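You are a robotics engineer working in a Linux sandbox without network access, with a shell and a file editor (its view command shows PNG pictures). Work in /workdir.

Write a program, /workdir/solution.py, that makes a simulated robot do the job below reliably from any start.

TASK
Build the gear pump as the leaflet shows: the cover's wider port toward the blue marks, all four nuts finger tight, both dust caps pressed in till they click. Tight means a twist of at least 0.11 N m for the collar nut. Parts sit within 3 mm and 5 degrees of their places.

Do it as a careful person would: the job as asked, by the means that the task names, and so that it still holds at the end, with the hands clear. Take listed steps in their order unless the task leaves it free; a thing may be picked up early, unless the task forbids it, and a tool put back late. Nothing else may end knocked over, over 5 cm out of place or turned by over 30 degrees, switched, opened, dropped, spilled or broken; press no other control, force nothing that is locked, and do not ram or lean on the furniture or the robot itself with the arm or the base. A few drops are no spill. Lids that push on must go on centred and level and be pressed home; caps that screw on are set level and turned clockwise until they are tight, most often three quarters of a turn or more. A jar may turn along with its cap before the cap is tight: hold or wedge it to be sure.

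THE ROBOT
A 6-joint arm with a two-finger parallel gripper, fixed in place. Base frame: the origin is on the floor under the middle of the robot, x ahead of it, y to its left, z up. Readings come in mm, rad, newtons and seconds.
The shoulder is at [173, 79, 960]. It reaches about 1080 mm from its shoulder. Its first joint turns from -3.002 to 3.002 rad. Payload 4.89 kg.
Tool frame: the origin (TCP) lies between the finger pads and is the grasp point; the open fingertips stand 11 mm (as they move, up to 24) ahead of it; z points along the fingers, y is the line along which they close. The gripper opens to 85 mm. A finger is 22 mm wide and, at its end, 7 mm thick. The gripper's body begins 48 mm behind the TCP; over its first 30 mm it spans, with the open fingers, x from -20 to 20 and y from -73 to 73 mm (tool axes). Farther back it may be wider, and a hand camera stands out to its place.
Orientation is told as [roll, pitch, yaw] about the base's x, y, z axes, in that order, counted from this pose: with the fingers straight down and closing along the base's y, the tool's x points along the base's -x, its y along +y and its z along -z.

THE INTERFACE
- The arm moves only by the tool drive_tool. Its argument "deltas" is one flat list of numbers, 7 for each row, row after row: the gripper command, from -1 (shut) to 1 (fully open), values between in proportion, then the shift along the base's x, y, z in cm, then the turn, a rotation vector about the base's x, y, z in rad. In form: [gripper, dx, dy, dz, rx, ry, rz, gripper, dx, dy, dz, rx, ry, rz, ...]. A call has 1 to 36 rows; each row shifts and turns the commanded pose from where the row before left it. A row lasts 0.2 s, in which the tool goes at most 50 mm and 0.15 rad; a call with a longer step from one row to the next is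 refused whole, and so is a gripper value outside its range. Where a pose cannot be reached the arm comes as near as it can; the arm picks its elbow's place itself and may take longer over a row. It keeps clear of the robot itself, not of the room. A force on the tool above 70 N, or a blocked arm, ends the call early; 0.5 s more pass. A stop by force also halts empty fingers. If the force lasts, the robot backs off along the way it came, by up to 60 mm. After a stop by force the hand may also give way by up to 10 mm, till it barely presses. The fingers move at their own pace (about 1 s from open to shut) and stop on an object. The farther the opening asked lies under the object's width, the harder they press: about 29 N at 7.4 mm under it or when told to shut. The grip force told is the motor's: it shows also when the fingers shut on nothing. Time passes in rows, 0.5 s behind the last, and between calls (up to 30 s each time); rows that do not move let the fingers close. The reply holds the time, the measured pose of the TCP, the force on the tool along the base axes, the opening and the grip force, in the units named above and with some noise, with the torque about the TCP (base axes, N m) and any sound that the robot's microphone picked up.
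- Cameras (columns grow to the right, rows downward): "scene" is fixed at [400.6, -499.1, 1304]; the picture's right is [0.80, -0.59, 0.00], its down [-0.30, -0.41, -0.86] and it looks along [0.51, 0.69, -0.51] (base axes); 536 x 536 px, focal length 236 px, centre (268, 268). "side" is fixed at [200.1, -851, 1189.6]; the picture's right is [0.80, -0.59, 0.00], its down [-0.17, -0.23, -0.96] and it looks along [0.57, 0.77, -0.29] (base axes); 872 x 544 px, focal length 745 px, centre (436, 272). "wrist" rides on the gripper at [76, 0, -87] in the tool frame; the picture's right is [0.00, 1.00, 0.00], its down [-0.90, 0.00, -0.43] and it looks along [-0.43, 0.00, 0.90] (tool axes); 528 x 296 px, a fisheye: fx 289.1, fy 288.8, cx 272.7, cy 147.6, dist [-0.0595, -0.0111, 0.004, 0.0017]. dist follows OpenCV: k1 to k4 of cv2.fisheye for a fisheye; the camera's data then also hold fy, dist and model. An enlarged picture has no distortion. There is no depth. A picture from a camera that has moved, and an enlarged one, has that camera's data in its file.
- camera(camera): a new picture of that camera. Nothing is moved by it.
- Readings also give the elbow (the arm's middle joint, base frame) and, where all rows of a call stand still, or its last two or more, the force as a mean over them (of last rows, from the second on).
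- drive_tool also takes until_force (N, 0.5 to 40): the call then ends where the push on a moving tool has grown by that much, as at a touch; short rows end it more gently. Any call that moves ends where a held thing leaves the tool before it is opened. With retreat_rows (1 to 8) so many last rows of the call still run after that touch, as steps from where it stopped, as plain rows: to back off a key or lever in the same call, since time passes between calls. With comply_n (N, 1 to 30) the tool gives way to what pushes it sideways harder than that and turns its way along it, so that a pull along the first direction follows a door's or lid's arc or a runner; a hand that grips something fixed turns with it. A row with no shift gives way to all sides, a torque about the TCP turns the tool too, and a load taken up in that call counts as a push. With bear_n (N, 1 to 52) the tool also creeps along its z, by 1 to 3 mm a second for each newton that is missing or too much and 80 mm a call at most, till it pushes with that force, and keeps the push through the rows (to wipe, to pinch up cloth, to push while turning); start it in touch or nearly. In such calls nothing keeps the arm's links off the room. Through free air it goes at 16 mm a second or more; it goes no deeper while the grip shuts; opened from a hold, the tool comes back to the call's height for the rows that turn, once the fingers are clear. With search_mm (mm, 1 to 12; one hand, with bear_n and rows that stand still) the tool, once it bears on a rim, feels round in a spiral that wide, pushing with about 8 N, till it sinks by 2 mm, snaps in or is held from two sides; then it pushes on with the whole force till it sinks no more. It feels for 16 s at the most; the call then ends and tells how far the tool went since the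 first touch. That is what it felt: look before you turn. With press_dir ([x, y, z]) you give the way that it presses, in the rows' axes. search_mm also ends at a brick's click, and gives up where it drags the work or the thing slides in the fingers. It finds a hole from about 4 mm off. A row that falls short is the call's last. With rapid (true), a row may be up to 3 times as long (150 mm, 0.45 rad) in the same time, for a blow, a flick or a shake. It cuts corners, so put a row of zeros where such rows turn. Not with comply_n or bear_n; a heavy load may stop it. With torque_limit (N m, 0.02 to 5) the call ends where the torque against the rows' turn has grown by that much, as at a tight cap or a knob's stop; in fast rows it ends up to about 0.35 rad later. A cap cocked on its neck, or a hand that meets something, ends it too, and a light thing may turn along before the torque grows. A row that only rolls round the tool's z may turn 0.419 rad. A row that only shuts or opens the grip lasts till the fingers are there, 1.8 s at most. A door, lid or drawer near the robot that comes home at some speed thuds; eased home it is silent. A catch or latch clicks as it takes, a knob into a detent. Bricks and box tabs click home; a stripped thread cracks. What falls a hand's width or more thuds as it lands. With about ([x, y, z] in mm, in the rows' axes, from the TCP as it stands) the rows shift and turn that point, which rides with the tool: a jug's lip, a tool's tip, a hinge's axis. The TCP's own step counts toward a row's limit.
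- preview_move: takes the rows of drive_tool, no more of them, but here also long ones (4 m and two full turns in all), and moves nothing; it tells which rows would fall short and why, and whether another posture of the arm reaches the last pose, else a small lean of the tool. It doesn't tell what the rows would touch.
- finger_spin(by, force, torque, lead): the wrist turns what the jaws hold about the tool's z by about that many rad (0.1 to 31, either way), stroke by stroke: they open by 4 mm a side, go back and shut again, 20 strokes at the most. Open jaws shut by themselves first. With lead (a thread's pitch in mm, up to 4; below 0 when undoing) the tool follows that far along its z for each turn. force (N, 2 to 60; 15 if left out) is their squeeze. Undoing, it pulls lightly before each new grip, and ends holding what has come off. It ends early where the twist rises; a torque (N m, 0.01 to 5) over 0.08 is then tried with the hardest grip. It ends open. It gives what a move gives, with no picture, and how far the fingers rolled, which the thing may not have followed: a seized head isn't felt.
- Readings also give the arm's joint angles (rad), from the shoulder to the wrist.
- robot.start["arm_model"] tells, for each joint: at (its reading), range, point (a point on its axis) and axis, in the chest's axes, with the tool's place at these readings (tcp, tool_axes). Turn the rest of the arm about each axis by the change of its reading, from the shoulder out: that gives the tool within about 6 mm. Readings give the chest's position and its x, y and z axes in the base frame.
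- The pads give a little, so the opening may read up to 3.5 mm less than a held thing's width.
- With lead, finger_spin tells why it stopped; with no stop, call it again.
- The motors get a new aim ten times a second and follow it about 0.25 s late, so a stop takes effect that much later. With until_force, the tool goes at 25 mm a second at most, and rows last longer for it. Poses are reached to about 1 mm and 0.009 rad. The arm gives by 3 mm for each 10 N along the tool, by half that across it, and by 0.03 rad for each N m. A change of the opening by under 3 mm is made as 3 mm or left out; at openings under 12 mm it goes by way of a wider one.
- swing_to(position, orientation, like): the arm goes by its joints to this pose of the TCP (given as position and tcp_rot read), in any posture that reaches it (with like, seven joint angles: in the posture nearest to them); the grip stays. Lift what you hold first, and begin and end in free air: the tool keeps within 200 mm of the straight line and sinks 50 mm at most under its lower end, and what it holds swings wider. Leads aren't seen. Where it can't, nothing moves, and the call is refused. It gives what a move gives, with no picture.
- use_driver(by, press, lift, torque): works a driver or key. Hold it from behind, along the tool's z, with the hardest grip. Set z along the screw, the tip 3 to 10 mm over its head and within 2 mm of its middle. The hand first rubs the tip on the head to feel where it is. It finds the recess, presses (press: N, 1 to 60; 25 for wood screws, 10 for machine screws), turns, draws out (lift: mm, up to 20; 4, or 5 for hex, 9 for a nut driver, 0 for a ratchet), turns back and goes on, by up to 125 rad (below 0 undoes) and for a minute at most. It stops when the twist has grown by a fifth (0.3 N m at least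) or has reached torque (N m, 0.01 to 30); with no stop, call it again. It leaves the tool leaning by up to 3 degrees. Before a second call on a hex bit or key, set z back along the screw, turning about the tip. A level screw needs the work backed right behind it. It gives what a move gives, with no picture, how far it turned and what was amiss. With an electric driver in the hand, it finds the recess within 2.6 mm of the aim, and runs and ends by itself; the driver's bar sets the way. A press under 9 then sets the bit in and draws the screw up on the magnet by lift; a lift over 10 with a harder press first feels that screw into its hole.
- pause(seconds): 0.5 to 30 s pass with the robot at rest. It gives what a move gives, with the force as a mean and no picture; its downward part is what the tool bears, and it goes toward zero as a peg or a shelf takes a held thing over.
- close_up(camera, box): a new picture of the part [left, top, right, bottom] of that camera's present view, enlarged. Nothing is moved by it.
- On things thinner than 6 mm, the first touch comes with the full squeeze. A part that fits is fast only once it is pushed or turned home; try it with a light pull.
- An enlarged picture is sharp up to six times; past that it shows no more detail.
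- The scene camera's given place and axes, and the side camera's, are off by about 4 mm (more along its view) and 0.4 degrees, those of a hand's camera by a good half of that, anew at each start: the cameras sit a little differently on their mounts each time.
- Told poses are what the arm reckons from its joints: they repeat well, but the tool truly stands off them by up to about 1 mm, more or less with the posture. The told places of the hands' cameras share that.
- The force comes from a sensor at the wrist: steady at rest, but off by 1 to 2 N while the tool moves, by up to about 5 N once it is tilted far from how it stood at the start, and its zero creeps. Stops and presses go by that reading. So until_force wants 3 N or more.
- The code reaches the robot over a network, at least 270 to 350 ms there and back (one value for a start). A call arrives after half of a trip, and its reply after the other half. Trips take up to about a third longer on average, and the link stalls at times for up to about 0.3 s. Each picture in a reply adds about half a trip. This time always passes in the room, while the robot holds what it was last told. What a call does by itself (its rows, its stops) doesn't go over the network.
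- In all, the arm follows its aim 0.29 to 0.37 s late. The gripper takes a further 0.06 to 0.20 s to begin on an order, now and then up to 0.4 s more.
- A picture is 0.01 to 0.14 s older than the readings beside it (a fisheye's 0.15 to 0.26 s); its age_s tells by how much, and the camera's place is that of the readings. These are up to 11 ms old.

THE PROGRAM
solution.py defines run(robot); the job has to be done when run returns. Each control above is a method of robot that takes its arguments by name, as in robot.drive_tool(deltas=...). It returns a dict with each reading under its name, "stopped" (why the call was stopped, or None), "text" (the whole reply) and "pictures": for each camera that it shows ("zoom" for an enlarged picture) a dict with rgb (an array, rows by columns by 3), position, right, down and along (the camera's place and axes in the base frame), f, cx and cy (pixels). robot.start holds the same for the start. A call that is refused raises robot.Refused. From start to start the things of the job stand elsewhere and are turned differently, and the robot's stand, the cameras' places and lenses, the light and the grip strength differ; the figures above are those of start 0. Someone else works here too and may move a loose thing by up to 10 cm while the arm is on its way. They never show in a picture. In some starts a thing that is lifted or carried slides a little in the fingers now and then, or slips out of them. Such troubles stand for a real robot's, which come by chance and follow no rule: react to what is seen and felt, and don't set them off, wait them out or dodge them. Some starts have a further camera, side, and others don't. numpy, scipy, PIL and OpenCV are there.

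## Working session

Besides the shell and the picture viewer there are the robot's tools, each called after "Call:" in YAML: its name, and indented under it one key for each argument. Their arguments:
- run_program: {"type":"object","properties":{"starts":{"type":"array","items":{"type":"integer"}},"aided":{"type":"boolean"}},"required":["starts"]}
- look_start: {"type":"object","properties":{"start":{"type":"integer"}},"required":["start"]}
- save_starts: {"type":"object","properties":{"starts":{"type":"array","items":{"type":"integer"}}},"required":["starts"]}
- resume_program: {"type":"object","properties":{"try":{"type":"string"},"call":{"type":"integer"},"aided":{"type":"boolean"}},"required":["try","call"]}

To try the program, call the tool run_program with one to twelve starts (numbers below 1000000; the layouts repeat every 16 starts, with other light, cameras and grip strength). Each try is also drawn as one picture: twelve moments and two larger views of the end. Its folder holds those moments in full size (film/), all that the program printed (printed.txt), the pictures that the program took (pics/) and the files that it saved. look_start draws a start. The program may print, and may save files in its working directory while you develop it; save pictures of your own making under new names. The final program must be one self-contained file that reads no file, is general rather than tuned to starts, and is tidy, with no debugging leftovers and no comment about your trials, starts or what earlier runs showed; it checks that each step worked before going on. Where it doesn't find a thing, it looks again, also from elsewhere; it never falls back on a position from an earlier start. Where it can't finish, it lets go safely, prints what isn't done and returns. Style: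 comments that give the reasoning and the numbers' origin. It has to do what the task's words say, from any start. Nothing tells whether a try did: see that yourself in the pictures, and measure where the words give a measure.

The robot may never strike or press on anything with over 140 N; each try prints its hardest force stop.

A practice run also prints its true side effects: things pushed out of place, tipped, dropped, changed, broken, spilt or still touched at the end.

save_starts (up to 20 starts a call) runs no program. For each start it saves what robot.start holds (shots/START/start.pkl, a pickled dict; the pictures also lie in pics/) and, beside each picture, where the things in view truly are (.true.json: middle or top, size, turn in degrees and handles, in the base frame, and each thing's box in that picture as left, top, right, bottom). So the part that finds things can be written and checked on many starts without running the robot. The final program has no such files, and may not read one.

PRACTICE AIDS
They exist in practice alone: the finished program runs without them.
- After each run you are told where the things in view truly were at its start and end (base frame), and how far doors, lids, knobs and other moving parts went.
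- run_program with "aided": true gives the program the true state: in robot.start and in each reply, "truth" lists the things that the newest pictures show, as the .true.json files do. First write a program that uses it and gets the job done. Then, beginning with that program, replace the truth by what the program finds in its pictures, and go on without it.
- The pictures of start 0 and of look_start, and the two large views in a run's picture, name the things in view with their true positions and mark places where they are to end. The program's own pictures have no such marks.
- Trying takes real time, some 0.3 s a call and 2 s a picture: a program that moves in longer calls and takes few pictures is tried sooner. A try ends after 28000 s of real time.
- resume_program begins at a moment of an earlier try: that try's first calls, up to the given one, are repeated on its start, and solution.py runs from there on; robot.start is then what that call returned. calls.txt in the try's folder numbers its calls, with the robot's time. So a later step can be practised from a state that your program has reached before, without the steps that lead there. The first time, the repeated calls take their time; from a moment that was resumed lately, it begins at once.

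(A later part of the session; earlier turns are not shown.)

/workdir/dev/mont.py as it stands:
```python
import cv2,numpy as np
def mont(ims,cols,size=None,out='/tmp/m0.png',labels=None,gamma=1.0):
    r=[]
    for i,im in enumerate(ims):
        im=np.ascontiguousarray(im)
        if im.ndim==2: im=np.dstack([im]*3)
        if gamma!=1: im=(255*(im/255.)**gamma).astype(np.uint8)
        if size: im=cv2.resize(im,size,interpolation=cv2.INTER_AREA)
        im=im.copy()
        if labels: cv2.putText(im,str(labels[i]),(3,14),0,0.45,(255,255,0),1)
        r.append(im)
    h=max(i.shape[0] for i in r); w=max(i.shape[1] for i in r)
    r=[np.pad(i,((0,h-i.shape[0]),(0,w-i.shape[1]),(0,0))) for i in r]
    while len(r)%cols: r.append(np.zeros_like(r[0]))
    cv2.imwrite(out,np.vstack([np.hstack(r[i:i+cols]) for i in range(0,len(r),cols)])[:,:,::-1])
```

View /workdir/runs/022_start82/film.png

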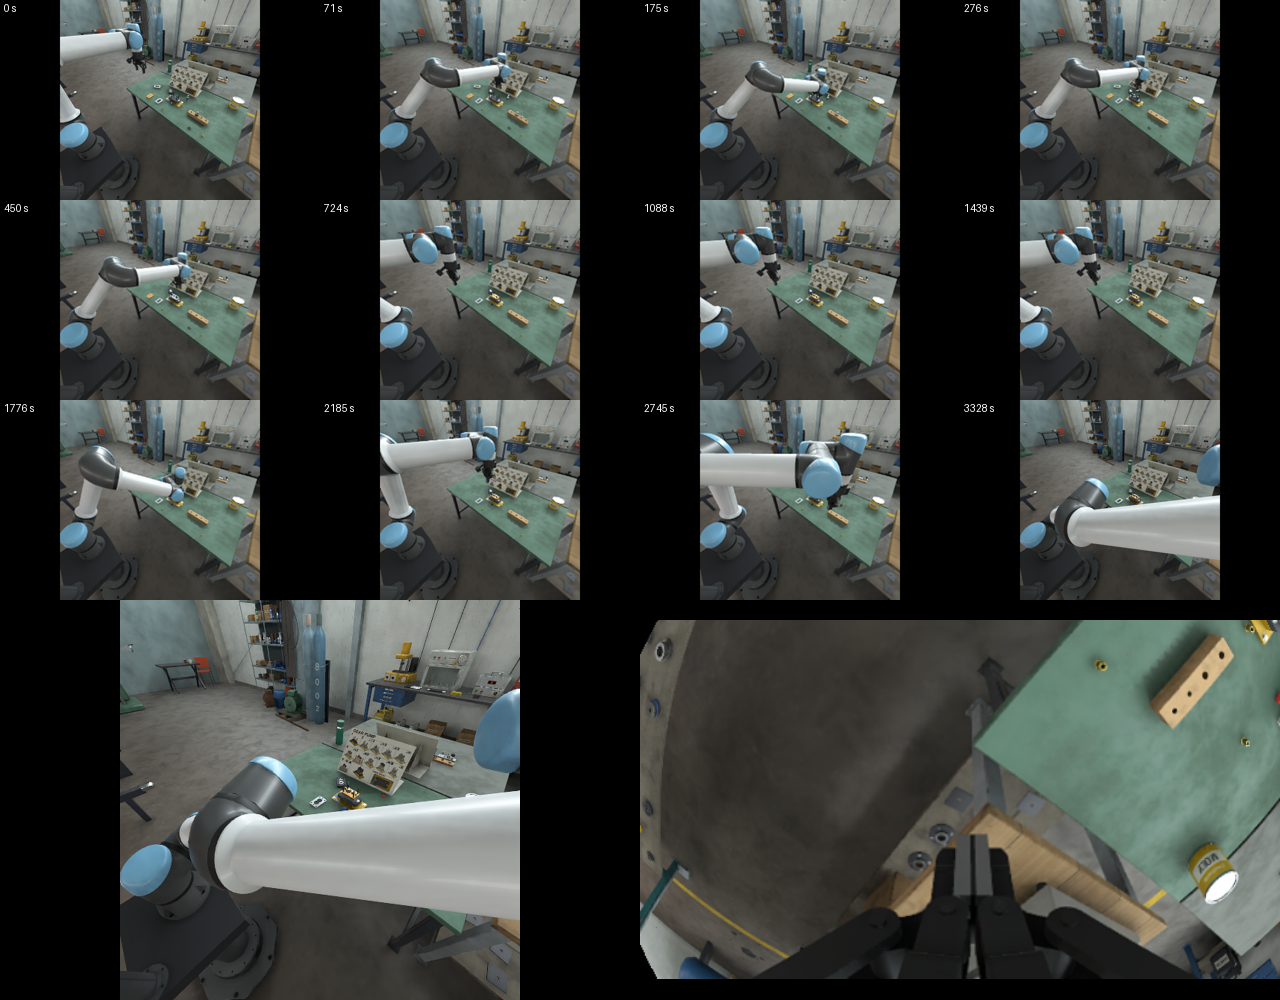

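```bash
cd /workdir && awk '/^STEP 8/{s=1} /^STEP 9/{exit} s{print}' runs/022_start94/trace.txt | awk '/^SEEK/{s=1;print;next} /^SOUGHT/{s=0} !s{print}' | cut -c1-210
```

```text
STEP 8 thin housing
  #259 t721 drive_ 20  p [669.2 129.7 868.1] d [-0.2 -0.2  0.5] r [-3 -3  0] F [-0.4 -0.4  0.4] T [ 0.05 -0.1  -0.01] w 35.7 0.0  
 fit60 look thick housing standing s 0.59 like 1.00 at [664.8 129.1 749.3] d [-4.8 -1.5 -0.1]
 fit61 look thin housing standing s 0.98 like 1.00 at [669.9 130.6 744.5] d [0.3 0.  0.1]
 fit62 look centre plate standing s 0.00 like 0.00 at [669.9 130.6 744.5] d [0.3 0.  0.1]
 fit63 look cover standing s 0.64 like 1.00 at [666.9 127.  751.3] d [-2.6 -3.6 -0.1]
 plan thin housing 0.1s ('cost 0.0 gap 5.0 w 57.8 z', [0.0, 0.0, -1.0], 'swivel -0.46 1.57', 'to', [830.0, 0.0, 816.0])
  #261 t728 drive_ 11  p [669.9 130.8 794.2] d [0.  0.2 0.3] r [-2  0  1] F [-0.3  0.3  0.2] T [-0.06 -0.07  0.  ] w 67.6 0.1  
 fit64 reach_round thin housing s 1.00 d(tool) [ 0.01  0.11 -0.02] r [0 0 1]
  #263 t730 drive_ 2  p [669.9 130.7 784.3] d [0.  0.  0.3] r [-2 -2  2] F [-0.1  0.8  0.5] T [-0.13 -0.02  0.  ] w 67.6 0.0  
  #264 t732 drive_ 6 {'until_force': 4} p [670.2 130.8 760.8] d [0.3 0.  0.3] r [-2 -2  2] F [-0.2  0.3  0.8] T [-0.05 -0.06  0.  ] w 67.6 0.1  
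  #265 t734 drive_ 3  p [670.1 130.7 760.9] d [ 0.2 -0.1  0.4] r [-2 -2  2] F [-0.5  0.2  1.4] T [0.01 0.   0.02] w 58.1 27.7  
  #266 t737 drive_ 6 {'until_force': 15} p [669.5 130.8 805.4] d [-0.4  0.  -0.1] r [-2 -2  2] F [ 0.4  0.3 -1.3] T [-0.05  0.03 -0.02] w 58.1 27.0  
  #267 t741 drive_ 25  p [748.6  77.2 884.2] d [-81.8  76.9 -10.9] r [   2   -1 -955] F [-0.3  0.2 -0.7] T [-0.02 -0.06 -0.02] w 50.5 0.1 stopped in row 13: the held thing left the tool; t 
TROUBLE a move ended early: stopped in row 13: the held thing left the tool; the commanded pose is now the measured one
STEP 8 thin housing
  #268 t743 drive_ 8 {'until_force': 20} p [748.9  76.6 914.5] d [ 0.3 -0.6  0.3] r [-1  1 -2] F [-0.7  0.7 -0.7] T [-0.09 -0.13 -0.03] w 50.5 0.0  
SEEK thin housing [748.41  77.06 867.97] 170
SOUGHT1 38s ('askew', [745.0, 85.0, 755.0], 'z', [-0.16, 0.38, 0.91], 0.66)
 plan_any thin housing 1.2s ('cost 4.7 gap 4.0 w 57.8 z', [0.15, -0.39, -0.91])
  #304 t860 drive_ 16  p [735.5 109.6 814.8] d [ 0.3 -0.1  0. ] r [ 1  0 -3] F [-0.8 -0.1 -0.4] T [-0.04 -0.14  0.03] w 66.5 0.3  
 fit65 reach_round thin housing s 0.95 d(tool) [-0.15 -0.52 -0.14] r [0 0 0]
  #306 t863 drive_ 2  p [737.4 105.2 804.9] d [ 0.3  0.  -0.3] r [ 1  0 -3] F [ 0.6  0.1 -0.9] T [-0.08  0.06 -0.07] w 66.5 0.0  
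  #307 t865 drive_ 8 {'until_force': 4} p [742.   93.3 776.7] d [0.3 0.2 0.2] r [ 1  0 -3] F [-0.4  0.  -0.3] T [-0.03 -0.08  0.  ] w 66.5 0.0  
  #308 t867 drive_ 3  p [742.2  93.7 778. ] d [0.5 0.6 1.5] r [ 0 -2 -3] F [-0.8  0.9  1.9] T [-0.15 -0.1  -0.02] w 50.9 1.4  
  #309 t869 drive_ 3  p [742.1  93.7 777. ] d [0.4 0.6 0.5] r [ 0 -2 -3] F [ 0.  -0.3 -0.7] T [-0.02 -0.02 -0.01] w 65.7 0.0  
TROUBLE the fingers closed to 50.9 mm, not on the thin housing
STEP 8 thin housing
  #310 t872 drive_ 9 {'until_force': 20} p [737.5 106.8 806.8] d [ 0.1  0.3 -0.2] r [-2 -1  1] F [-0.6  0.  -0.9] T [-0.09 -0.14  0.  ] w 66.1 0.1  
SEEK thin housing [745.07  84.65 755.22] 170
SOUGHT2 40s ('askew', [747.0, 81.0, 756.0], 'z', [-0.14, 0.38, 0.91], 0.67)
 plan_any thin housing 1.2s ('cost 4.2 gap 4.0 w 57.8 z', [0.13, -0.39, -0.91])
  #345 t989 drive_ 17  p [741.9 106.8 814.7] d [ 0.3  0.3 -0.3] r [3 3 5] F [ 0.4 -0.7 -0.8] T [ 0.03  0.03 -0.01] w 65.7 0.0  
 fit66 reach_round thin housing s 0.95 d(tool) [ 0.36  0.1  -0.41] r [0 0 0]
  #347 t991 drive_ 2  p [742.1 102.7 805.6] d [-0.5  0.2  0.3] r [ 3  3 -3] F [ 0.1  0.2 -1.1] T [-0.11 -0.02 -0.02] w 65.7 0.1  
  #348 t994 drive_ 8 {'until_force': 4} p [747.   90.7 776.7] d [0.3 0.5 0.3] r [ 3  3 -3] F [ 0.   0.1 -0.7] T [-0.05 -0.03 -0.01] w 65.7 0.1  
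  #349 t996 drive_ 3  p [746.8  91.  777.8] d [0.1 0.8 1.4] r [-1  2 -3] F [-0.4 -0.3  2. ] T [-0.02 -0.05  0.  ] w 50.2 1.3  
  #350 t998 drive_ 3  p [746.7  90.6 776.6] d [-0.   0.4  0.2] r [-1  2 -3] F [-0.3 -0.7 -0.7] T [ 0.05 -0.05  0.02] w 66.1 0.1  
TROUBLE the fingers closed to 50.2 mm, not on the thin housing
STEP 8 thin housing
  #351 t1000 drive_ 9 {'until_force': 20} p [742.1 103.5 806.4] d [-0.4  0.2 -0.2] r [ 0 -2  0] F [ 0.2 -0.4 -1. ] T [-0.02 -0.01 -0.05] w 66.1 0.2  
SEEK thin housing [747.46  80.65 755.62] 170
SOUGHT3 44s ('askew', [749.0, 76.0, 757.0], 'z', [-0.16, 0.33, 0.93], 0.67)
 plan_any thin housing 1.7s ('cost 2.9 gap 4.0 w 57.8 z', [0.09, -0.35, -0.93])
  #387 t1118 drive_ 17  p [757.3 101.7 817.5] d [-0.3 -0.5 -0. ] r [1 0 5] F [ 0.6 -0.2 -0.6] T [-0.02  0.06 -0.04] w 66.5 0.1  
 fit67 reach_round thin housing s 0.99 d(tool) [-0.03  0.1   0.02] r [0 1 2]
  #389 t1120 drive_ 2  p [758.8  98.9 807.8] d [0.3 0.5 0.4] r [ 1  0 -1] F [ 0.3 -0.2 -0.5] T [-0.04  0.03 -0.04] w 66.5 0.0  
  #390 t1123 drive_ 9 {'until_force': 4} p [761.9  86.  774.4] d [ 0.2 -0.1  0.3] r [ 1  0 -1] F [ 0.7 -0.5 -1. ] T [-0.02  0.06 -0.04] w 66.5 0.0  
  #391 t1126 drive_ 3  p [761.8  86.1 774.5] d [ 0.1 -0.   0.4] r [ 1  0 -1] F [ 0.6 -0.1 -0.9] T [-0.05  0.06 -0.04] w 58.1 27.2  
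  #392 t1132 drive_ 16 {'until_force': 15} p [761.4  85.9 896.5] d [-0.3 -0.2 -0. ] r [ 1  0 -1] F [ 0.4 -0.5 -2.6] T [-0.05  0.   -0.05] w 58.1 27.4  
  #393 t1136 drive_ 14  p [741.3 184.  805.9] d [-0.1  0.3 -0. ] r [5 2 0] F [ 0.6 -0.6 -1.2] T [ 0.04  0.06 -0.04] w 58.1 27.1  
  #394 t1139 drive_ 12 {'until_force': 3} p [741.6 183.8 774.1] d [ 0.2 -0.   0.2] r [3 1 0] F [ 0.4 -0.2 -1.9] T [-0.02  0.   -0.05] w 58.1 27.3  
  #395 t1142 drive_ 3  p [741.6 183.8 774.1] d [ 0.2 -0.   0.2] r [3 1 0] F [ 0.3 -0.2 -1. ] T [-0.04 -0.01 -0.04] w 65.4 0.1  
  #396 t1144 drive_ 6 {'until_force': 8} p [741.6 183.8 818.9] d [ 0.2 -0.  -0. ] r [3 1 0] F [ 0.7 -0.3 -1.2] T [-0.04  0.05 -0.06] w 65.4 0.1  
SEEK thin housing [730.04 172.2  756.63] 170
SOUGHT4 32s ('standing', [731.0, 171.0, 744.0], 'z', [0.0, 0.0, 1.0], 0.65)
  #419 t1228 drive_ 15  p [730.9 169.8 866.8] d [-0.1 -0.5 -0.4] r [-3 -1  0] F [0.5 0.2 0.1] T [-0.02  0.04  0.  ] w 0.0 20.9  
 fit68 look thick housing standing s 0.60 like 1.00 at [727. 172. 749.] d [-4.   1.  -0.1]
 fit69 look thin housing standing s 1.00 like 1.00 at [730.7 171.5 744.3] d [-0.4  0.4  0.2]
 fit70 look centre plate standing s 0.00 like 0.00 at [730.6 171.5 744.2] d [-0.4  0.4  0.1]
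 fit71 look cover standing s 0.63 like 1.00 at [722.2 170.  751. ] d [-8.8 -1.1 -0. ]
 plan thin housing 0.1s ('cost 0.0 gap 5.0 w 57.8 z', [0.0, 0.0, -1.0], 'swivel 0.14 1.57', 'to', [830.0, 0.0, 816.0])
  #421 t1234 drive_ 8  p [730.9 171.5 793.9] d [0.2 0.1 0.2] r [1 0 0] F [ 0.9 -1.2  0.4] T [ 0.17  0.11 -0.01] w 67.6 0.0  
 fit72 reach_round thin housing s 0.97 d(tool) [-0.22 -0.05 -0.25] r [0 0 1]
  #423 t1236 drive_ 2  p [731.  171.4 783.8] d [ 0.2 -0.2 -0.2] r [1 0 1] F [ 0.7 -0.5 -0.3] T [0.06 0.08 0.  ] w 67.6 0.0  
  #424 t1239 drive_ 6 {'until_force': 4} p [731.1 171.6 760.8] d [0.2 0.1 0.3] r [1 0 1] F [ 0.5 -0.3  0. ] T [0.05 0.03 0.01] w 67.6 0.1  
  #425 t1242 drive_ 3  p [731.  171.6 761. ] d [0.1 0.1 0.5] r [ 3 -1  3] F [ 0.7 -1.   1.8] T [ 0.15 -0.13 -0.06] w 58.1 27.1  
  #426 t1244 drive_ 6 {'until_force': 15} p [730.6 171.4 805.2] d [-0.3 -0.1 -0.3] r [3 1 1] F [ 0.4 -0.7 -2.6] T [ 0.09  0.03 -0.01] w 58.1 27.5  
  #427 t1250 drive_ 22  p [830.8   0.3 895.8] d [0.4 0.  0.6] r [-2  2 -1] F [ 0.6  0.2 -1. ] T [-0.05  0.07 -0.02] w 49.0 0.0 stopped in row 22: the held thing left the tool; t 
TROUBLE a move ended early: stopped in row 22: the held thing left the tool; the commanded pose is now the measured one
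STEP 8 thin housing
  #428 t1252 drive_ 8 {'until_force': 20} p [830.4   0.5 925.2] d [-0.5  0.2 -0.6] r [0 0 0] F [ 0.6 -0.4 -0.9] T [ 0.05  0.07 -0.02] w 50.5 0.1  
  #429 t1258 drive_ 20  p [830.3  -0.6 943.9] d [ 0.2  0.1 -0.1] r [2 0 0] F [ 0.3  0.1 -0.9] T [-0.02  0.   -0.02] w 50.5 0.0  
  #431 t1265 drive_ 27  p [830.1   0.4 943.3] d [ 0.  -0.3 -0.7] r [ 2  2 -4] F [ 0.6 -0.3 -1.1] T [ 0.02  0.07 -0.02] w 50.5 0.0  
 fit73 on_seat thin housing s 0.81 d [ 0.4  0.2 -0.6] r [-11   3   5]
  #433 t1271 drive_ 17  p [821.6  15.4 966. ] d [-0.3  0.3  0.1] r [-2 -1  0] F [ 0.5 -0.5 -0.9] T [0.06 0.02 0.  ] w 0.0 21.0  
  #435 t1276 drive_ 16  p [835.1  -0.5 973.8] d [-0.5  0.2 -0.3] r [ 0 -4  0] F [ 0.5 -0.1 -0.5] T [-0.01  0.06 -0.02] w 0.0 21.6  
  #437 t1281 drive_ 16  p [823.2 -16.1 965.6] d [ 0.1 -0.4 -0.2] r [-4 -3  1] F [-0.1 -0.4 -0.4] T [ 0.05 -0.05 -0.02] w 0.0 21.4  
```

```bash
cd /workdir && awk '/^STEP 14/{s=1} s{print}' runs/022_start81/trace.txt | cut -c1-200 | head -70; cat dev/sf.py; cat dev/sv.py
```

```text
STEP 14 blue cap
  #341 t1462 drive_ 13  p [ 549.9 -214.1  844.2] d [-0.5  0.3 -0.2] r [-3 -1 -2] F [0.2 0.2 0.4] T [-0.05  0.03  0.  ] w 20.1 0.0  
 fit86 look blue cap standing s 0.98 like 1.00 at [ 539.6 -210.3  751.3] d [-0.2 -0.1  0. ]
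 plan blue cap 0.3s ('cost 0.5 gap 5.0 w 19.4 z', [0.0, 0.0, -1.0], 'swivel -0.11 -1.59', 'to', [730.0, 13.0, 841.0])
  #343 t1466 drive_ 6  p [ 542.4 -211.3  812.1] d [-0.2  0.7 -0. ] r [-2  1  0] F [0.5 0.2 0. ] T [-0.06  0.07  0.02] w 29.3 0.1  
 fit87 reach_round blue cap s 0.98 d(tool) [ 0.03 -0.05  0.01] r [0 0 0]
  #345 t1468 drive_ 2  p [ 542.5 -211.4  802.2] d [-0.1  0.7 -0. ] r [-3 -1  0] F [0.8 0.1 0.1] T [-0.04  0.12  0.02] w 29.3 0.1  
  #346 t1470 drive_ 7 {'until_force': 4} p [ 542.9 -211.8  776.8] d [0.3 0.2 0.5] r [-3 -1  0] F [0.8 0.2 0.3] T [-0.03  0.11  0.02] w 29.3 0.1  
  #347 t1472 drive_ 3  p [ 542.9 -211.8  776.9] d [0.3 0.2 0.6] r [-3 -1  0] F [0.7 0.2 0.3] T [-0.02  0.09  0.02] w 19.8 20.1  
  #348 t1475 drive_ 6 {'until_force': 15} p [ 542.4 -211.8  821.4] d [-0.2  0.2  0.1] r [-3 -1  0] F [ 0.5 -0.2 -0.7] T [0.02 0.07 0.  ] w 19.8 20.3  
  #349 t1481 drive_ 26  p [730.5   9.8 911.1] d [ 0.3  0.1 -0.2] r [0 3 4] F [ 0.3  0.  -0.1] T [-0.02  0.04  0.  ] w 19.8 20.8  
 fit88 check_held blue cap s 0.85 d(tool) [-0.15 -0.06 -0.11] r [ 0 -7  0]
  #351 t1483 drive_ 2  p [730.5   9.7 911. ] d [ 0.3 -0.  -0.2] r [-6  3  4] F [0.2 0.  0. ] T [-0.03  0.03  0.  ] w 19.8 19.8  
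  #352 t1486 drive_ 10 {'until_force': 5} p [730.5   9.5 885.8] d [ 0.2 -0.4  8.2] r [-6  3  4] F [ 0.2  0.1 -0.1] T [-0.06  0.02  0.  ] w 19.8 20.0 stopped in row 9: the force on the tool changed by 
 fit89 check_held blue cap s 0.89 d(tool) [-0.06 -0.01  0.12] r [0 2 0]
 fit90 check_held blue cap s 0.87 d(tool) [-0.06 -0.01  0.04] r [0 0 0]
  #355 t1494 drive_ 3 {'bear_n': 14, 'search_mm': 3} p [729.3   8.5 880.2] d [-1.2 -1.  -5.6] r [ 21 -36  10] F [0.3 0.3 2.3] T [-0.03  0.06  0.01] w 19.8 20.3 stopped in row 3: it sank and bears agai
  #356 t1496 drive_ 3  p [729.3   8.6 879.1] d [ 0.   0.1 -1.1] r [0 0 0] F [ 0.5  0.1 -0.2] T [-0.02  0.07  0.01] w 26.2 0.0  
  #357 t1498 drive_ 5 {'until_force': 8} p [729.    8.4 914.3] d [-0.3 -0.1 -0.9] r [0 0 0] F [ 0.3  0.2 -0.5] T [-0.03  0.03 -0.01] w 26.2 0.2  
 fit91 on_seat blue cap s 0.92 d [ 0.3 -0.4  3.5] r [2 1 0]
  #359 t1501 drive_ 6  p [730.9  13.6 903.5] d [ 0.7  0.2 -0.3] r [3 0 1] F [0.3 0.6 0.1] T [-0.11  0.04  0.01] w 0.0 27.9  
  #360 t1504 drive_ 8  p [730.7  13.2 890.2] d [ 0.6 -0.2  3.4] r [ 2 -2  0] F [-0.4  0.2  8.6] T [-0.01  0.11  0.01] w 0.0 25.1  
  #361 t1505 drive_ 3  p [730.8  13.5 890.1] d [0.7 0.1 5.3] r [ 1 -3  0] F [-0.4 -0.7 12.4] T [-0.05  0.1   0.02] w 0.0 25.0  
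  #362 t1507 drive_ 3  p [730.7  13.4 890. ] d [0.6 0.  7.2] r [-3 -5  0] F [ 0.7  0.6 16.9] T [0.03 0.1  0.02] w 0.0 25.0  
  #363 t1508 drive_ 3  p [731.   13.6 889.9] d [1.  0.1 9.1] r [-4 -5  0] F [-1.2  0.1 20.7] T [-0.05  0.14  0.01] w 0.0 24.6  
  #364 t1510 drive_ 3  p [730.4  13.6 889. ] d [ 0.4  0.1 10.2] r [-3 -5  0] F [-1.7  1.1 24. ] T [0.   0.16 0.02] w 0.0 24.8  ['heard: snap']
  #365 t1512 drive_ 3  p [730.5  13.6 889. ] d [ 0.5  0.1 12.2] r [-3 -3  0] F [-5.6  1.4 27.9] T [0.03 0.25 0.02] w 0.0 24.9  
  #366 t1514 drive_ 6  p [730.2  13.4 923.3] d [ 0.1 -0.1 -0.5] r [-3  1  0] F [ 0.5  0.2 -0.2] T [-0.04  0.08  0.01] w 0.0 28.3  
 fit92 on_seat blue cap s 0.85 d [-0.2 -0.   2.1] r [ 0 -2  0]
TROUBLE the blue cap is not seen on its seat
STEP 14 blue cap
  #368 t1517 drive_ 8 {'until_force': 20} p [729.9  13.6 952.8] d [-0.3  0.2 -0.5] r [0 0 0] F [ 0.5  0.  -0.4] T [-0.01  0.07  0.  ] w 0.0 28.2  
  #369 t1522 drive_ 20  p [741.7  14.5 945.1] d [ 0.2  0.4 -0.9] r [-2 -2 -2] F [ 0.6  0.  -0.1] T [-0.02  0.1   0.03] w 0.0 28.3  
  #371 t1527 drive_ 14  p [706.4 -11.8 939.4] d [ 0.2 -0.2 -0.7] r [-1  1  2] F [ 0.7 -0.4 -0.8] T [0.04 0.03 0.04] w 0.0 28.9  
 fit93 on_seat blue cap s 0.90 d [-0.6 -0.2  0.2] r [-1 -2  0]
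  #373 t1531 drive_ 10  p [729.8  13.6 904. ] d [-0.3  0.2  0.2] r [-4 -2  1] F [0.6 0.1 0.2] T [-0.02  0.1   0.01] w 0.0 28.5  
  #374 t1533 drive_ 8  p [729.8  13.3 889.2] d [-0.3 -0.2  2.4] r [-3 -1  1] F [-0.5  0.4  5.6] T [-0.05  0.11  0.02] w 0.0 24.9  
  #375 t1535 drive_ 3  p [729.8  13.3 889.2] d [-0.3 -0.2  4.4] r [-1 -2  1] F [-1.3  0.4  9. ] T [-0.03  0.13  0.02] w 0.0 25.1  
  #376 t1536 drive_ 3  p [729.8  13.3 889.2] d [-0.2 -0.2  6.4] r [-1 -2  1] F [-2.4  0.6 13.5] T [-0.04  0.14  0.02] w 0.0 24.6  
  #377 t1538 drive_ 3  p [729.8  13.3 889.1] d [-0.2 -0.2  8.3] r [-2 -3  1] F [-3.2  0.8 17.7] T [-0.02  0.18  0.01] w 0.0 25.2  
  #378 t1539 drive_ 3  p [729.8  13.3 889.1] d [-0.2 -0.2 10.3] r [-2 -3  1] F [-4.1  1.1 21.7] T [-0.05  0.22  0.01] w 0.0 24.7  
  #379 t1541 drive_ 3  p [729.7  13.3 889.1] d [-0.3 -0.2 12.3] r [-2 -3  1] F [-5.1  1.2 25.9] T [-0.03  0.23  0.02] w 0.0 24.8  
  #380 t1542 drive_ 3  p [729.7  13.3 889.1] d [-0.3 -0.2 14.3] r [-4 -5  1] F [-6.1  1.4 30. ] T [-0.04  0.24  0.01] w 0.0 24.8  
  #381 t1544 drive_ 3  p [729.7  13.3 889. ] d [-0.3 -0.2 16.2] r [-2 -6  1] F [-6.9  1.4 34.1] T [-0.01  0.28  0.01] w 0.0 24.7  
  #382 t1546 drive_ 3  p [729.7  13.3 889. ] d [-0.3 -0.2 18.2] r [-3 -7  1] F [-7.8  1.6 38.5] T [-0.02  0.31  0.01] w 0.0 24.7  
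  #383 t1547 drive_ 3  p [729.7  13.3 889. ] d [-0.2 -0.2 20.2] r [-3 -7  1] F [-8.8  1.7 42.6] T [0.   0.33 0.01] w 0.0 24.9  
  #384 t1549 drive_ 3  p [729.7  13.3 888.9] d [-0.2 -0.2 22.1] r [-3 -7  1] F [-9.9  2.1 46.7] T [-0.03  0.34  0.01] w 0.0 25.2  
  #385 t1550 drive_ 3  p [729.7  13.3 888.9] d [-0.2 -0.2 24.1] r [-4 -8  1] F [-10.5   1.9  50.7] T [0.03 0.41 0.  ] w 0.0 25.0  
  #386 t1552 drive_ 3  p [729.7  13.4 888.9] d [-0.2 -0.1 26.1] r [-4 -8  1] F [-11.6   2.3  55.2] T [0.01 0.4  0.  ] w 0.0 24.4  
  #387 t1554 drive_ 8  p [729.4  13.1 923.4] d [-0.5 -0.5 -0.4] r [-2  0  1] F [ 0.2  0.3 -0.4] T [-0.05  0.04  0.01] w 0.0 28.1  
 fit94 on_seat blue cap s 0.92 d [-0.5 -0.4 -0.8] r [ 1 -1  0]
STEP 15 red cap
  #389 t1559 drive_ 16  p [808.3 -91.2 839.4] d [ 0.1 -0.4  0. ] r [-2  0 -1] F [0.6 0.3 0.1] T [-0.06  0.09  0.02] w 0.0 27.9  
 fit95 look red cap lying s 0.85 like 0.79 at [796.4 -90.8 748.9] d [ 0.4 -1.1 -0. ]
 plan red cap 0.3s None
 plan red cap 1.0s ('cost 0.7 gap 5.0 w 14.8 z', [0.0, -1.0, 0.0], 'swivel 2.11 0.00', 'to', [725.0, -188.0, 750.0])
  #391 t1569 drive_ 25  p [ 801.8 -102.7  807.5] d [ 0.1  0.4 -0.1] r [1 3 0] F [ 0.8  0.2 -0.4] T [-0.04  0.13  0.02] w 24.7 0.1  
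 fit96 reach_round red cap s 0.95 d(tool) [-0.66 -0.18  0.06] r [ 1  0 10]
  #393 t1571 drive_ 2  p [ 801.2 -102.   797.3] d [-0.2  0.5 -0.3] r [1 3 1] F [ 0.7 -0.1  0. ] T [-0.02  0.11  0.02] w 24.7 0.0  
  #394 t1573 drive_ 7 {'until_force': 4} p [ 801.8 -103.   768.5] d [ 0.3 -0.5 -0.5] r [1 3 1] F [0.5 0.  0.1] T [-0.01  0.07  0.01] w 24.7 0.1  
  #395 t1576 drive_ 3  p [ 801.9 -103.   768.6] d [ 0.4 -0.5 -0.4] r [1 3 1] F [0.4 0.  0.1] T [-0.01  0.06  0.02] w 14.4 18.3  
  #396 t1578 drive_ 6 {'until_force': 15} p [ 801.2 -102.1  813.5] d [-0.3  0.4 -0.5] r [1 3 1] F [ 0.2 -0.1 -0.6] T [ 0.01  0.05 -0.01] w 14.4 18.8  
  #397 t1584 drive_ 26  p [ 700.4 -181.6  793.5] d [-0.1 -0.1  0.1] r [-1  3  0] F [0.7 0.3 0. ] T [-0.07  0.09  0.01] w 14.4 17.7  
 fit97 check_held red cap s 0.85 d(tool) [-0.07 -0.09  0.2 ] r [0 3 1]
  #399 t1586 drive_ 2  p [ 700.3 -181.5  793.4] d [-0.2 -0.1 -0.1] r [ 5 -1  0] F [ 0.4  0.2 -0.5] T [-0.07  0.04  0.01] w 14.4 18.6  
  #400 t1589 drive_ 8 {'until_force': 3} p [ 700.4 -181.7  768.3] d [ 0.  -0.2  0.8] r [ 5 -1  0] F [1.  0.  0.5] T [-0.02  0.14  0.02] w 14.4 18.4 stopped in row 8: the force on the tool changed by 
  #401 t1591 drive_ 3  p [ 700.4 -181.7  768.3] d [0. 0. 0.] r [0 0 0] F [0.9 0.1 0.3] T [-0.04  0.13  0.01] w 21.7 0.1  
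  #402 t1593 drive_ 6 {'until_force': 8} p [ 700.3 -181.5  813.3] d [-0.1  0.2  0. ] r [0 0 0] F [ 0.7 -0.2 -0.2] T [0.   0.08 0.  ] w 21.7 0.1  
  #403 t1596 drive_ 7  p [ 725.8 -188.3  839.3] d [-0.3  0.   0.1] r [ 0 -1  0] F [-0.1  0.6  0. ] T [-0.1   0.01  0.01] w 21.7 0.0  
 fit98 look red cap lying s 0.97 like 0.99 at [ 713.8 -185.5  748.8] d [-0.3 -0.1  0. ]
from lib import *
show_fits(sys.argv[1],[int(a) for a in sys.argv[2:]])
from lib import *
o=load(sys.argv[1]); idx=[int(a) for a in sys.argv[2:]] or range(len(o['views']))
mont([cv2.imdecode(o['views'][i]['pic']['rgb'],1) for i in idx],4,size=(330,330),gamma=0.7,labels=list(idx))
```

```bash
cd /workdir && for r in runs/019* runs/020* runs/021* runs/022*; do grep -E "left the tool|^SEEK|^SOUGHT" $r/trace.txt | grep -v "^TROUBLE" | awk -v r=$r '/left the tool/{match($0,/#[0-9]+ t[0-9]+ drive_ [0-9]+/); a=substr($0,RSTART,RLENGTH); match($0,/row [0-9]+/); b=substr($0,RSTART,RLENGTH); f=1; next} f==1&&/^SEEK/{s=$0;f=2;next} f==2&&/^SOUGHT/{print substr(r,6), a, b, s, $0; f=0}' | cut -c1-200; done
```

```text
019_start38 #62 t175 drive_ 20 row 20 SEEK [894.3 -49.7 931.1] SOUGHT [('dowel pin', 'lying', [1040.0, 168.0, 744.0], 0.46)]
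020_start48 #317 t861 drive_ 2 row 2 SEEK dowel pin [831.8  -88.79 770.5 ] 170 SOUGHT8 28s ('lying', [934.0, -105.0, 744.0], 'z', [-0.01, 1.0, 0.0], 0.54)
020_start51 #598 t1760 drive_ 24 row 21 SEEK thin housing [346.34 458.7  785.66] 170 SOUGHT14 28s ('standing', [367.0, 465.0, 745.0], 'z', [0.0, 0.0, 1.0], 0.89)
020_start56 #230 t642 drive_ 3 row 1 SEEK dowel pin [793.21 -89.98 741.42] 170 SOUGHT4 28s ('lying', [776.0, -97.0, 744.0], 'z', [-0.0, -1.0, 0.0], 0.83)
021_start64 #65 t185 drive_ 27 row 23 SEEK dowel pin [ 838.17 -110.27  904.2 ] 170 SOUGHT0 25s ('lying', [832.0, -182.0, 744.0], 'z', [0.87, 0.49, 0.0], 0.52)
021_start64 #276 t796 drive_ 36 row 16 SEEK cover [732.66  61.94 788.08] 170 SOUGHT2 41s ('standing', [711.0, 90.0, 752.0], 'z', [0.0, 0.0, 1.0], 0.74)
021_start78 #160 t466 drive_ 6 row 6 SEEK thick housing [898.07 169.61 795.11] 170 SOUGHT1 38s ('standing', [905.0, 172.0, 750.0], 'z', [0.0, 0.0, 1.0], 0.73)
021_start78 #234 t675 drive_ 24 row 8 SEEK narrow gear [722.44  44.37 781.34] 170 SOUGHT2 31s ('standing', [695.0, 49.0, 745.0], 'z', [0.0, 0.0, 1.0], 0.72)
022_start82 #117 t314 drive_ 28 row 10 SEEK thick housing [930.83 104.69 786.91] 170 SOUGHT0 36s ('standing', [935.0, 159.0, 750.0], 'z', [0.0, 0.0, 1.0], 0.76)
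022_start82 #214 t598 drive_ 17 row 6 SEEK narrow gear [879.56 -86.97 857.78] 170 SOUGHT2 34s False
022_start94 #205 t562 drive_ 24 row 10 SEEK narrow gear [770.52 -23.53 891.37] 170 SOUGHT0 34s ('standing', [728.0, -53.0, 744.0], 'z', [0.0, 0.0, 1.0], 0.66)
022_start94 #267 t741 drive_ 25 row 13 SEEK thin housing [748.41  77.06 867.97] 170 SOUGHT1 38s ('askew', [745.0, 85.0, 755.0], 'z', [-0.16, 0.38, 0.91], 0.66)
022_start94 #427 t1250 drive_ 22 row 22 SEEK cover [1017.25  286.85  751.85] 170 SOUGHT5 43s ('standing', [977.0, 266.0, 752.0], 'z', [0.0, 0.0, 1.0], 0.69)
022_start94 #733 t2711 drive_ 26 row 7 SEEK red cap [ 727.04 -144.23  787.83] 170 SOUGHT9 20s ('standing', [703.0, -166.0, 751.0], 'z', [0.0, 0.0, 1.0], 0.68)
```

```bash
cd /workdir && awk '/^STEP 10/{s=1} /^STEP 12/{exit} s{print}' runs/022_start86/trace.txt | cut -c1-330; grep -h "finger" runs/022_start86/calls.txt | head -5; tail -3 runs/022_start86/calls.txt; cat dev/lib.py; ls dev
```

```text
STEP 10 collar nut
  #245 t697 drive_ 19  p [783.3  10.5 836.2] d [0.9 0.  0.2] r [-2  2 -2] F [-0.8  0.  -1. ] T [ 0.01 -0.14  0.02] w 0.0 16.0  
 fit58 look collar nut standing s 0.98 like 1.00 at [768.4  10.2 748.5] d [ 0.9  0.1 -0. ]
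 plan collar nut 0.1s ('cost 0.0 gap 5.0 w 13.0 z', [0.0, 0.0, -1.0], 'swivel 0.05 1.46', 'to', [860.0, 82.0, 849.0])
  #247 t701 drive_ 6  p [768.5  10.3 805.9] d [ 0.1  0.1 -0.4] r [ 3 -2  3] F [-0.8 -0.6 -0.3] T [ 0.09 -0.12 -0.01] w 22.9 0.1  
 fit59 reach_round collar nut s 0.97 d(tool) [ 0.15 -0.01  0.03] r [  0   0 -21]
  #249 t703 drive_ 2  p [768.5  10.3 796.6] d [0.3 0.1 0.3] r [ 4 -2 -1] F [-0.7  0.4 -0.1] T [-0.06 -0.13  0.01] w 22.9 0.0  
  #250 t705 drive_ 7 {'until_force': 4} p [768.4  10.3 769.6] d [0.2 0.2 0.2] r [ 4 -2 -1] F [-0.4  0.3 -0.6] T [-0.05 -0.09 -0.01] w 22.9 0.2  
  #251 t707 drive_ 3  p [768.3  10.3 769.6] d [0.1 0.2 0.2] r [ 4 -2 -1] F [-0.7  0.4 -0.6] T [-0.05 -0.13  0.  ] w 13.1 13.1  
  #252 t710 drive_ 6 {'until_force': 15} p [768.3  10.3 814.9] d [0.1 0.2 0.5] r [ 4 -2 -1] F [ 0.  -0.2 -1.7] T [ 0.03 -0.01  0.  ] w 13.1 13.0  
  #253 t716 drive_ 22  p [859.3  82.7 903.6] d [-0.3  0.1  0.4] r [0 2 1] F [-0.9  0.8 -1.2] T [-0.13 -0.15 -0.01] w 13.1 13.3  
 fit60 check_held collar nut s 0.94 d(tool) [-0.02  0.12  0.26] r [ 0 -7  0]
  #255 t718 drive_ 2  p [859.3  82.8 903.6] d [-0.4  0.1  0.2] r [7 2 5] F [-1.   0.1 -0.9] T [-0.03 -0.16 -0.01] w 13.1 13.6  
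  #256 t720 drive_ 6 {'until_force': 5} p [859.7  82.5 887.2] d [-0.1 -0.   3.2] r [7 2 5] F [-0.7 -0.3 -0.3] T [ 0.01 -0.16 -0.01] w 13.1 13.2 stopped in row 6: the force on the tool changed by 
  #257 t750 finger 0 {'by': 8, 'lead': 1.25, 'torque': 0.2} p [860.   82.2 884.9] d [ 0.3 -0.3 -2.3] r [    0     0 -1716] F [-1.2 -0.1 -1.4] T [ 0.01 -0.19 -0.02] w 21.2 0.0  ['fingers rolled: 7.994', 'strokes: 4']
  #258 t752 drive_ 5 {'until_force': 8} p [860.   82.4 920.3] d [0.  0.2 0.4] r [0 0 0] F [-0.7  0.4 -1.4] T [-0.06 -0.13 -0.03] w 21.6 0.1  
 fit61 on_seat collar nut s 0.99 d [ 0.  -0.   6.4] r [ -2   1 387]
  #260 t756 drive_ 6  p [860.1  82.5 922.3] d [0.5 0.  0.5] r [ 0 -2 -4] F [-0.4  0.5 -1.3] T [-0.08 -0.07 -0.02] w 21.6 0.0  
 fit62 reach_round collar nut s 0.99 d(tool) [-0.15  0.07  0.02] r [0 0 0]
  #262 t758 drive_ 2  p [859.4  82.2 911.9] d [-0.4 -0.3  0.2] r [ 2 -2  5] F [-0.5  0.9 -1.2] T [-0.12 -0.08  0.  ] w 21.2 0.1  
  #263 t761 drive_ 7 {'until_force': 4} p [859.7  82.2 885. ] d [-0.  -0.3  0.2] r [ 2 -2  5] F [-0.6  0.5 -0.7] T [-0.09 -0.1   0.  ] w 21.2 0.0  
  #264 t825 finger 0 {'by': 31, 'lead': 1.25, 'torque': 0.2} p [859.7  82.4 881.3] d [-0.  -0.1 -3.5] r [  -24    -6 -2616] F [-1.4  1.  -1.3] T [-0.16 -0.21  0.  ] w 21.2 0.0  ['fingers rolled: 18.326', 'strokes: 7']
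  #265 t892 finger 0 {'by': 31, 'lead': 1.25, 'torque': 0.2} p [860.   82.3 878.9] d [ 0.3 -0.1 -2.4] r [  42   11 2761] F [-0.2 -0.4 -1.6] T [ 0.06 -0.04 -0.01] w 21.2 0.1 the twist at the wrist rose to the torque asked fo ['fingers rolled: 11.135', 'strokes: 7']
  #266 t894 drive_ 5 {'until_force': 8} p [859.8  82.5 913.6] d [-0.2  0.2 -0.3] r [0 0 0] F [-0.9  0.8 -2.1] T [-0.12 -0.14 -0.04] w 21.2 0.0  
 fit63 on_seat collar nut s 0.99 d [-0.  -0.  -0.1] r [ -2   1 923]
STEP 11 collar nut
  #268 t900 drive_ 9  p [787.2  83.4 835.6] d [ 0.2  0.  -0.4] r [ 0 -2  1] F [-0.4  1.  -0.7] T [-0.14 -0.09 -0.01] w 20.9 0.0  
 fit64 look collar nut standing s 0.98 like 1.00 at [772.6  81.9 748.4] d [ 0.4  0.3 -0. ]
 plan collar nut 0.1s ('cost 0.0 gap 5.0 w 13.0 z', [0.0, 0.0, -1.0], 'swivel 0.51 1.55', 'to', [899.0, 14.0, 849.0])
  #270 t904 drive_ 10  p [773.1  82.  805.8] d [ 0.4  0.1 -0.5] r [ 3 -2 -4] F [-0.4  1.1 -0.8] T [-0.14 -0.06 -0.02] w 23.9 0.0  
 fit65 reach_round collar nut s 0.99 d(tool) [ 0.08 -0.02  0.03] r [ 0  0 10]
  #272 t906 drive_ 2  p [772.3  81.4 796.3] d [-0.3 -0.4  0.1] r [ 3 -2  5] F [-0.6  0.3 -0.5] T [-0.05 -0.1   0.01] w 23.9 0.0  
  #273 t908 drive_ 7 {'until_force': 4} p [772.3  81.  769.6] d [-0.2 -0.7  0.3] r [ 3 -2  5] F [-0.8  0.9 -1.6] T [-0.13 -0.12 -0.02] w 23.9 0.1  
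  #274 t910 drive_ 3  p [772.3  81.  769.7] d [-0.2 -0.7  0.4] r [ 3 -2  5] F [-0.7  0.7 -1.3] T [-0.09 -0.13 -0.02] w 12.8 16.5  
  #275 t913 drive_ 6 {'until_force': 15} p [772.3  81.2 814.3] d [-0.2 -0.5 -0. ] r [ 3 -2  5] F [-1.2  0.9 -1.8] T [-0.14 -0.2  -0.01] w 12.8 17.3  
  #276 t918 drive_ 18  p [899.   13.7 903.2] d [-0.3  0.1 -0. ] r [-3 -4 -1] F [-0.7  1.1 -1.5] T [-0.19 -0.1   0.  ] w 12.8 16.8  
 fit66 check_held collar nut s 0.93 d(tool) [-0.01  0.08  0.24] r [ 0 -6  0]
  #278 t920 drive_ 2  p [898.9  13.7 903.2] d [-0.5 -0.1 -0.2] r [ 4 -4 -1] F [-0.9  0.9 -1.4] T [-0.15 -0.15  0.  ] w 12.8 17.1  
  #279 t922 drive_ 6 {'until_force': 5} p [899.6  13.7 887. ] d [0.4 0.  3. ] r [ 3 -4 -1] F [-0.3  0.4 -0.6] T [-0.09 -0.11  0.01] w 12.8 17.2 stopped in row 6: the force on the tool changed by 
  #280 t952 finger 0 {'by': 8, 'lead': 1.25, 'torque': 0.2} p [899.4  14.5 885.4] d [-0.2  0.8 -1.6] r [   10     1 -1712] F [-1.2  0.3 -1.6] T [-0.07 -0.21  0.  ] w 21.2 0.0  ['fingers rolled: 7.994', 'strokes: 4']
  #281 t954 drive_ 5 {'until_force': 8} p [899.5  14.3 920.9] d [ 0.1 -0.2  0.5] r [ 0 -2  0] F [-0.8  0.5 -1.6] T [-0.07 -0.12 -0.03] w 21.6 0.1  
 fit67 on_seat collar nut s 0.98 d [ 0.  -0.   6.8] r [ -2   1 338]
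  #283 t959 drive_ 6  p [899.4  14.4 922.9] d [0.1 0.1 0.6] r [ 3 -7 -1] F [-1.   0.4 -2. ] T [-0.05 -0.15 -0.03] w 21.6 0.2  
 fit68 reach_round collar nut s 0.97 d(tool) [0.06 0.26 0.03] r [  0   0 -19]
  #285 t961 drive_ 2  p [899.9  14.4 912.4] d [ 0.6 -0.1  0.2] r [-2  0 -3] F [-0.2  0.2 -1.1] T [-0.04 -0.02 -0.01] w 21.2 0.1  
  #286 t963 drive_ 7 {'until_force': 4} p [899.6  14.3 885. ] d [ 0.3 -0.3 -0.3] r [-2  0 -3] F [ 0.   0.7 -0.3] T [-0.11 -0.02  0.  ] w 21.2 0.0  
  #287 t1027 finger 0 {'by': 31, 'lead': 1.25, 'torque': 0.2} p [899.5  14.4 881.5] d [ 0.2 -0.2 -3.8] r [  -11   -11 -2617] F [-0.3  0.2 -2. ] T [-0.05 -0.06 -0.02] w 21.2 0.1  ['fingers rolled: 18.326', 'strokes: 7']
  #288 t1095 finger 0 {'by': 31, 'lead': 1.25, 'torque': 0.2} p [899.6  14.2 879.1] d [ 0.1 -0.2 -2.4] r [  10   16 2908] F [-0.5  0.5 -2.2] T [-0.07 -0.08 -0.01] w 20.9 0.1 the twist at the wrist rose to the torque asked fo ['fingers rolled: 11.135', 'strokes: 7']
  #289 t1097 drive_ 5 {'until_force': 8} p [899.8  14.3 914.3] d [0.2 0.1 0.2] r [0 0 0] F [-0.6  0.9 -1.8] T [-0.15 -0.09 -0.03] w 20.9 0.1  
 fit69 on_seat collar nut s 1.00 d [ 0.1 -0.1  0.7] r [ -2   0 -16]
257 749.7 s finger_spin
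264 825.2 s finger_spin
265 892.1 s finger_spin
280 952.1 s finger_spin
287 1027.2 s finger_spin
405 1711.6 s close_up
406 1714.4 s drive_tool
407 1715.8 s drive_tool
import sys,glob,pickle,time
import numpy as np
np.set_printoptions(suppress=True,precision=2,linewidth=170)
sys.path.insert(0,'/workdir/dev')
exec(compile(''.join(open(f).read() for f in sorted(glob.glob('/workdir/src/[a-y]_*.py'))),'sol','exec'))
from mont import mont
def told(pic): return pose(pic['position'],np.array([pic['right'],pic['down'],pic['along']]).T)
def draw(view,items,gamma=0.7,up=1,solids=()):
    im=(255*(view.rgb/255.)**gamma).astype(np.uint8)
    if up!=1: im=cv2.resize(im,None,fx=up,fy=up,interpolation=cv2.INTER_CUBIC)
    for shape,fr in items:
        for u in view.outline(shape,fr,solids)[1]:
            cv2.circle(im,tuple(int(round(x*16)) for x in (u+0.5)*up-0.5),12,(255,0,255),-1,cv2.LINE_AA,4)
    return im
import collections
ALL=collections.Counter({PIN:2,DRIVE:1,IDLER:1,THICK:1,THIN:1,CENTRE:1,COVER:1,NARROW:2,NUT:4,BLUE_CAP:1,RED_CAP:1})
NAMES={'dowel pin':PIN,'drive gear':DRIVE,'idler gear':IDLER,'thick gear housing':THICK,'thin gear housing':THIN,'centre plate':CENTRE,'pump cover':COVER,'narrow gear':NARROW,'collar nut':NUT,'inlet dust cap':BLUE_CAP,'outlet dust cap':RED_CAP}
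KINDS={k.name:k for k in [*ALL,RACK,FIXTURE]}
def load(run):
    o=pickle.load(open(glob.glob(f'/workdir/runs/{run}*/out.pkl')[0],'rb')); return o
def view(o,i,mount=None):
    e=o['views'][i]; p=dict(e['pic']); p['rgb']=cv2.imdecode(p['rgb'],1)
    v=View(p,e['tool'],o['mount'] if mount is None else mount,hand_boxes(e['w'])[:-3]); v.index=i; return v
def survey_views(o):
    r=[]
    for i,e in enumerate(o['views']):
        if e['tool'][2,3]<1110: break
        r.append(view(o,i))
    return r
def crop(v,items,at,r=40,size=260,solids=()):
    h=r*v.scale(at); c=v.project(at); k=size/(2*h)
    A=np.array([[k,0,size/2-k*c[0]],[0,k,size/2-k*c[1]]])
    im=cv2.warpAffine((255*(v.rgb/255.)**0.7).astype(np.uint8),A,(size,size),flags=cv2.INTER_CUBIC)
    for shape,fr in items:
        for u in v.outline(shape,fr,solids)[1]:
            cv2.circle(im,tuple(int(round(x*16)) for x in A@np.r_[u,1]),10,(255,0,255),-1,cv2.LINE_AA,4)
    return im
def all_truth(s):
    from truth import truth
    T={}
    for k in (s%16,s%16+16,s):
        for t in truth(k): T[(t['name'],tuple(t['centre']))]=t
    return list(T.values())
class FakeRobot:
    def __init__(s,o): s.start=o['start']
def fake_cell(o):
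    c=Cell(FakeRobot(o)); c.arm.mount=o['mount']
    c.fixture=Thing(FIXTURE,o['fixture']) if o['fixture'] is not None else None
    return c
def solids_of(f): return [Thing(KINDS[n],fr) for n,fr in f['solids']]
def show_fits(run,idx,size=330,prior=False,cols=4):
    o=load(run); ims=[];lab=[]
    for i in idx:
        f=o['fits'][i]; v=view(o,f['view'],o['views'][f['view']]['mount']); k=KINDS[f['kind']]; fr=f['prior'] if prior else f['frame']
        ims.append(crop(v,[(k.shape,fr)],carry(fr,k.shape.middle),k.shape.radius+12,size,solids_of(f))); lab.append('%d %s %s %.2f'%(i,f['who'],k.name,f['support']))
    mont(ims,min(cols,len(ims)),labels=lab)
def builder(o,st=None):
    c=Builder(FakeRobot(o)); st=st or o
    c.arm.mount=st['mount']; c.fixture=Thing(FIXTURE,st['fixture']); c.rack=Thing(RACK,st['rack']); c.clutter=st['clutter']; c.bench=st['bench']
    c.loose=[Thing(KINDS[a],*b) for a,*b in st['loose']]; c.built=[Thing(KINDS[a],*b) for a,*b in st['built']]
    return c
ba0.py
base0.py
base1.py
build.sh
dims.py
e1.py
e2.py
e3.py
e4.py
e5.py
e6.py
e7.py
e8.py
e9.py
ed.py
inj.py
lib.py
mont.py
ortho.py
sf.py
src_v1
src_v2
ss.py
sv.py
t1.py
t10.py
t11.py
t12.py
t13.py
t14.py
t15.py
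t16.py
t17.py
t18.py
t19.py
t2.py
t20.py
t21.py
t22.py
t23.py
t24.py
t25.py
t26.py
t27.py
t28.py
t29.py
t3.py
t30.py
t31.py
t4.py
t5.py
t6.py
t7.py
t8.py
t9.py
truth.py
tv.sh
v1.py
x_dbg.py
```

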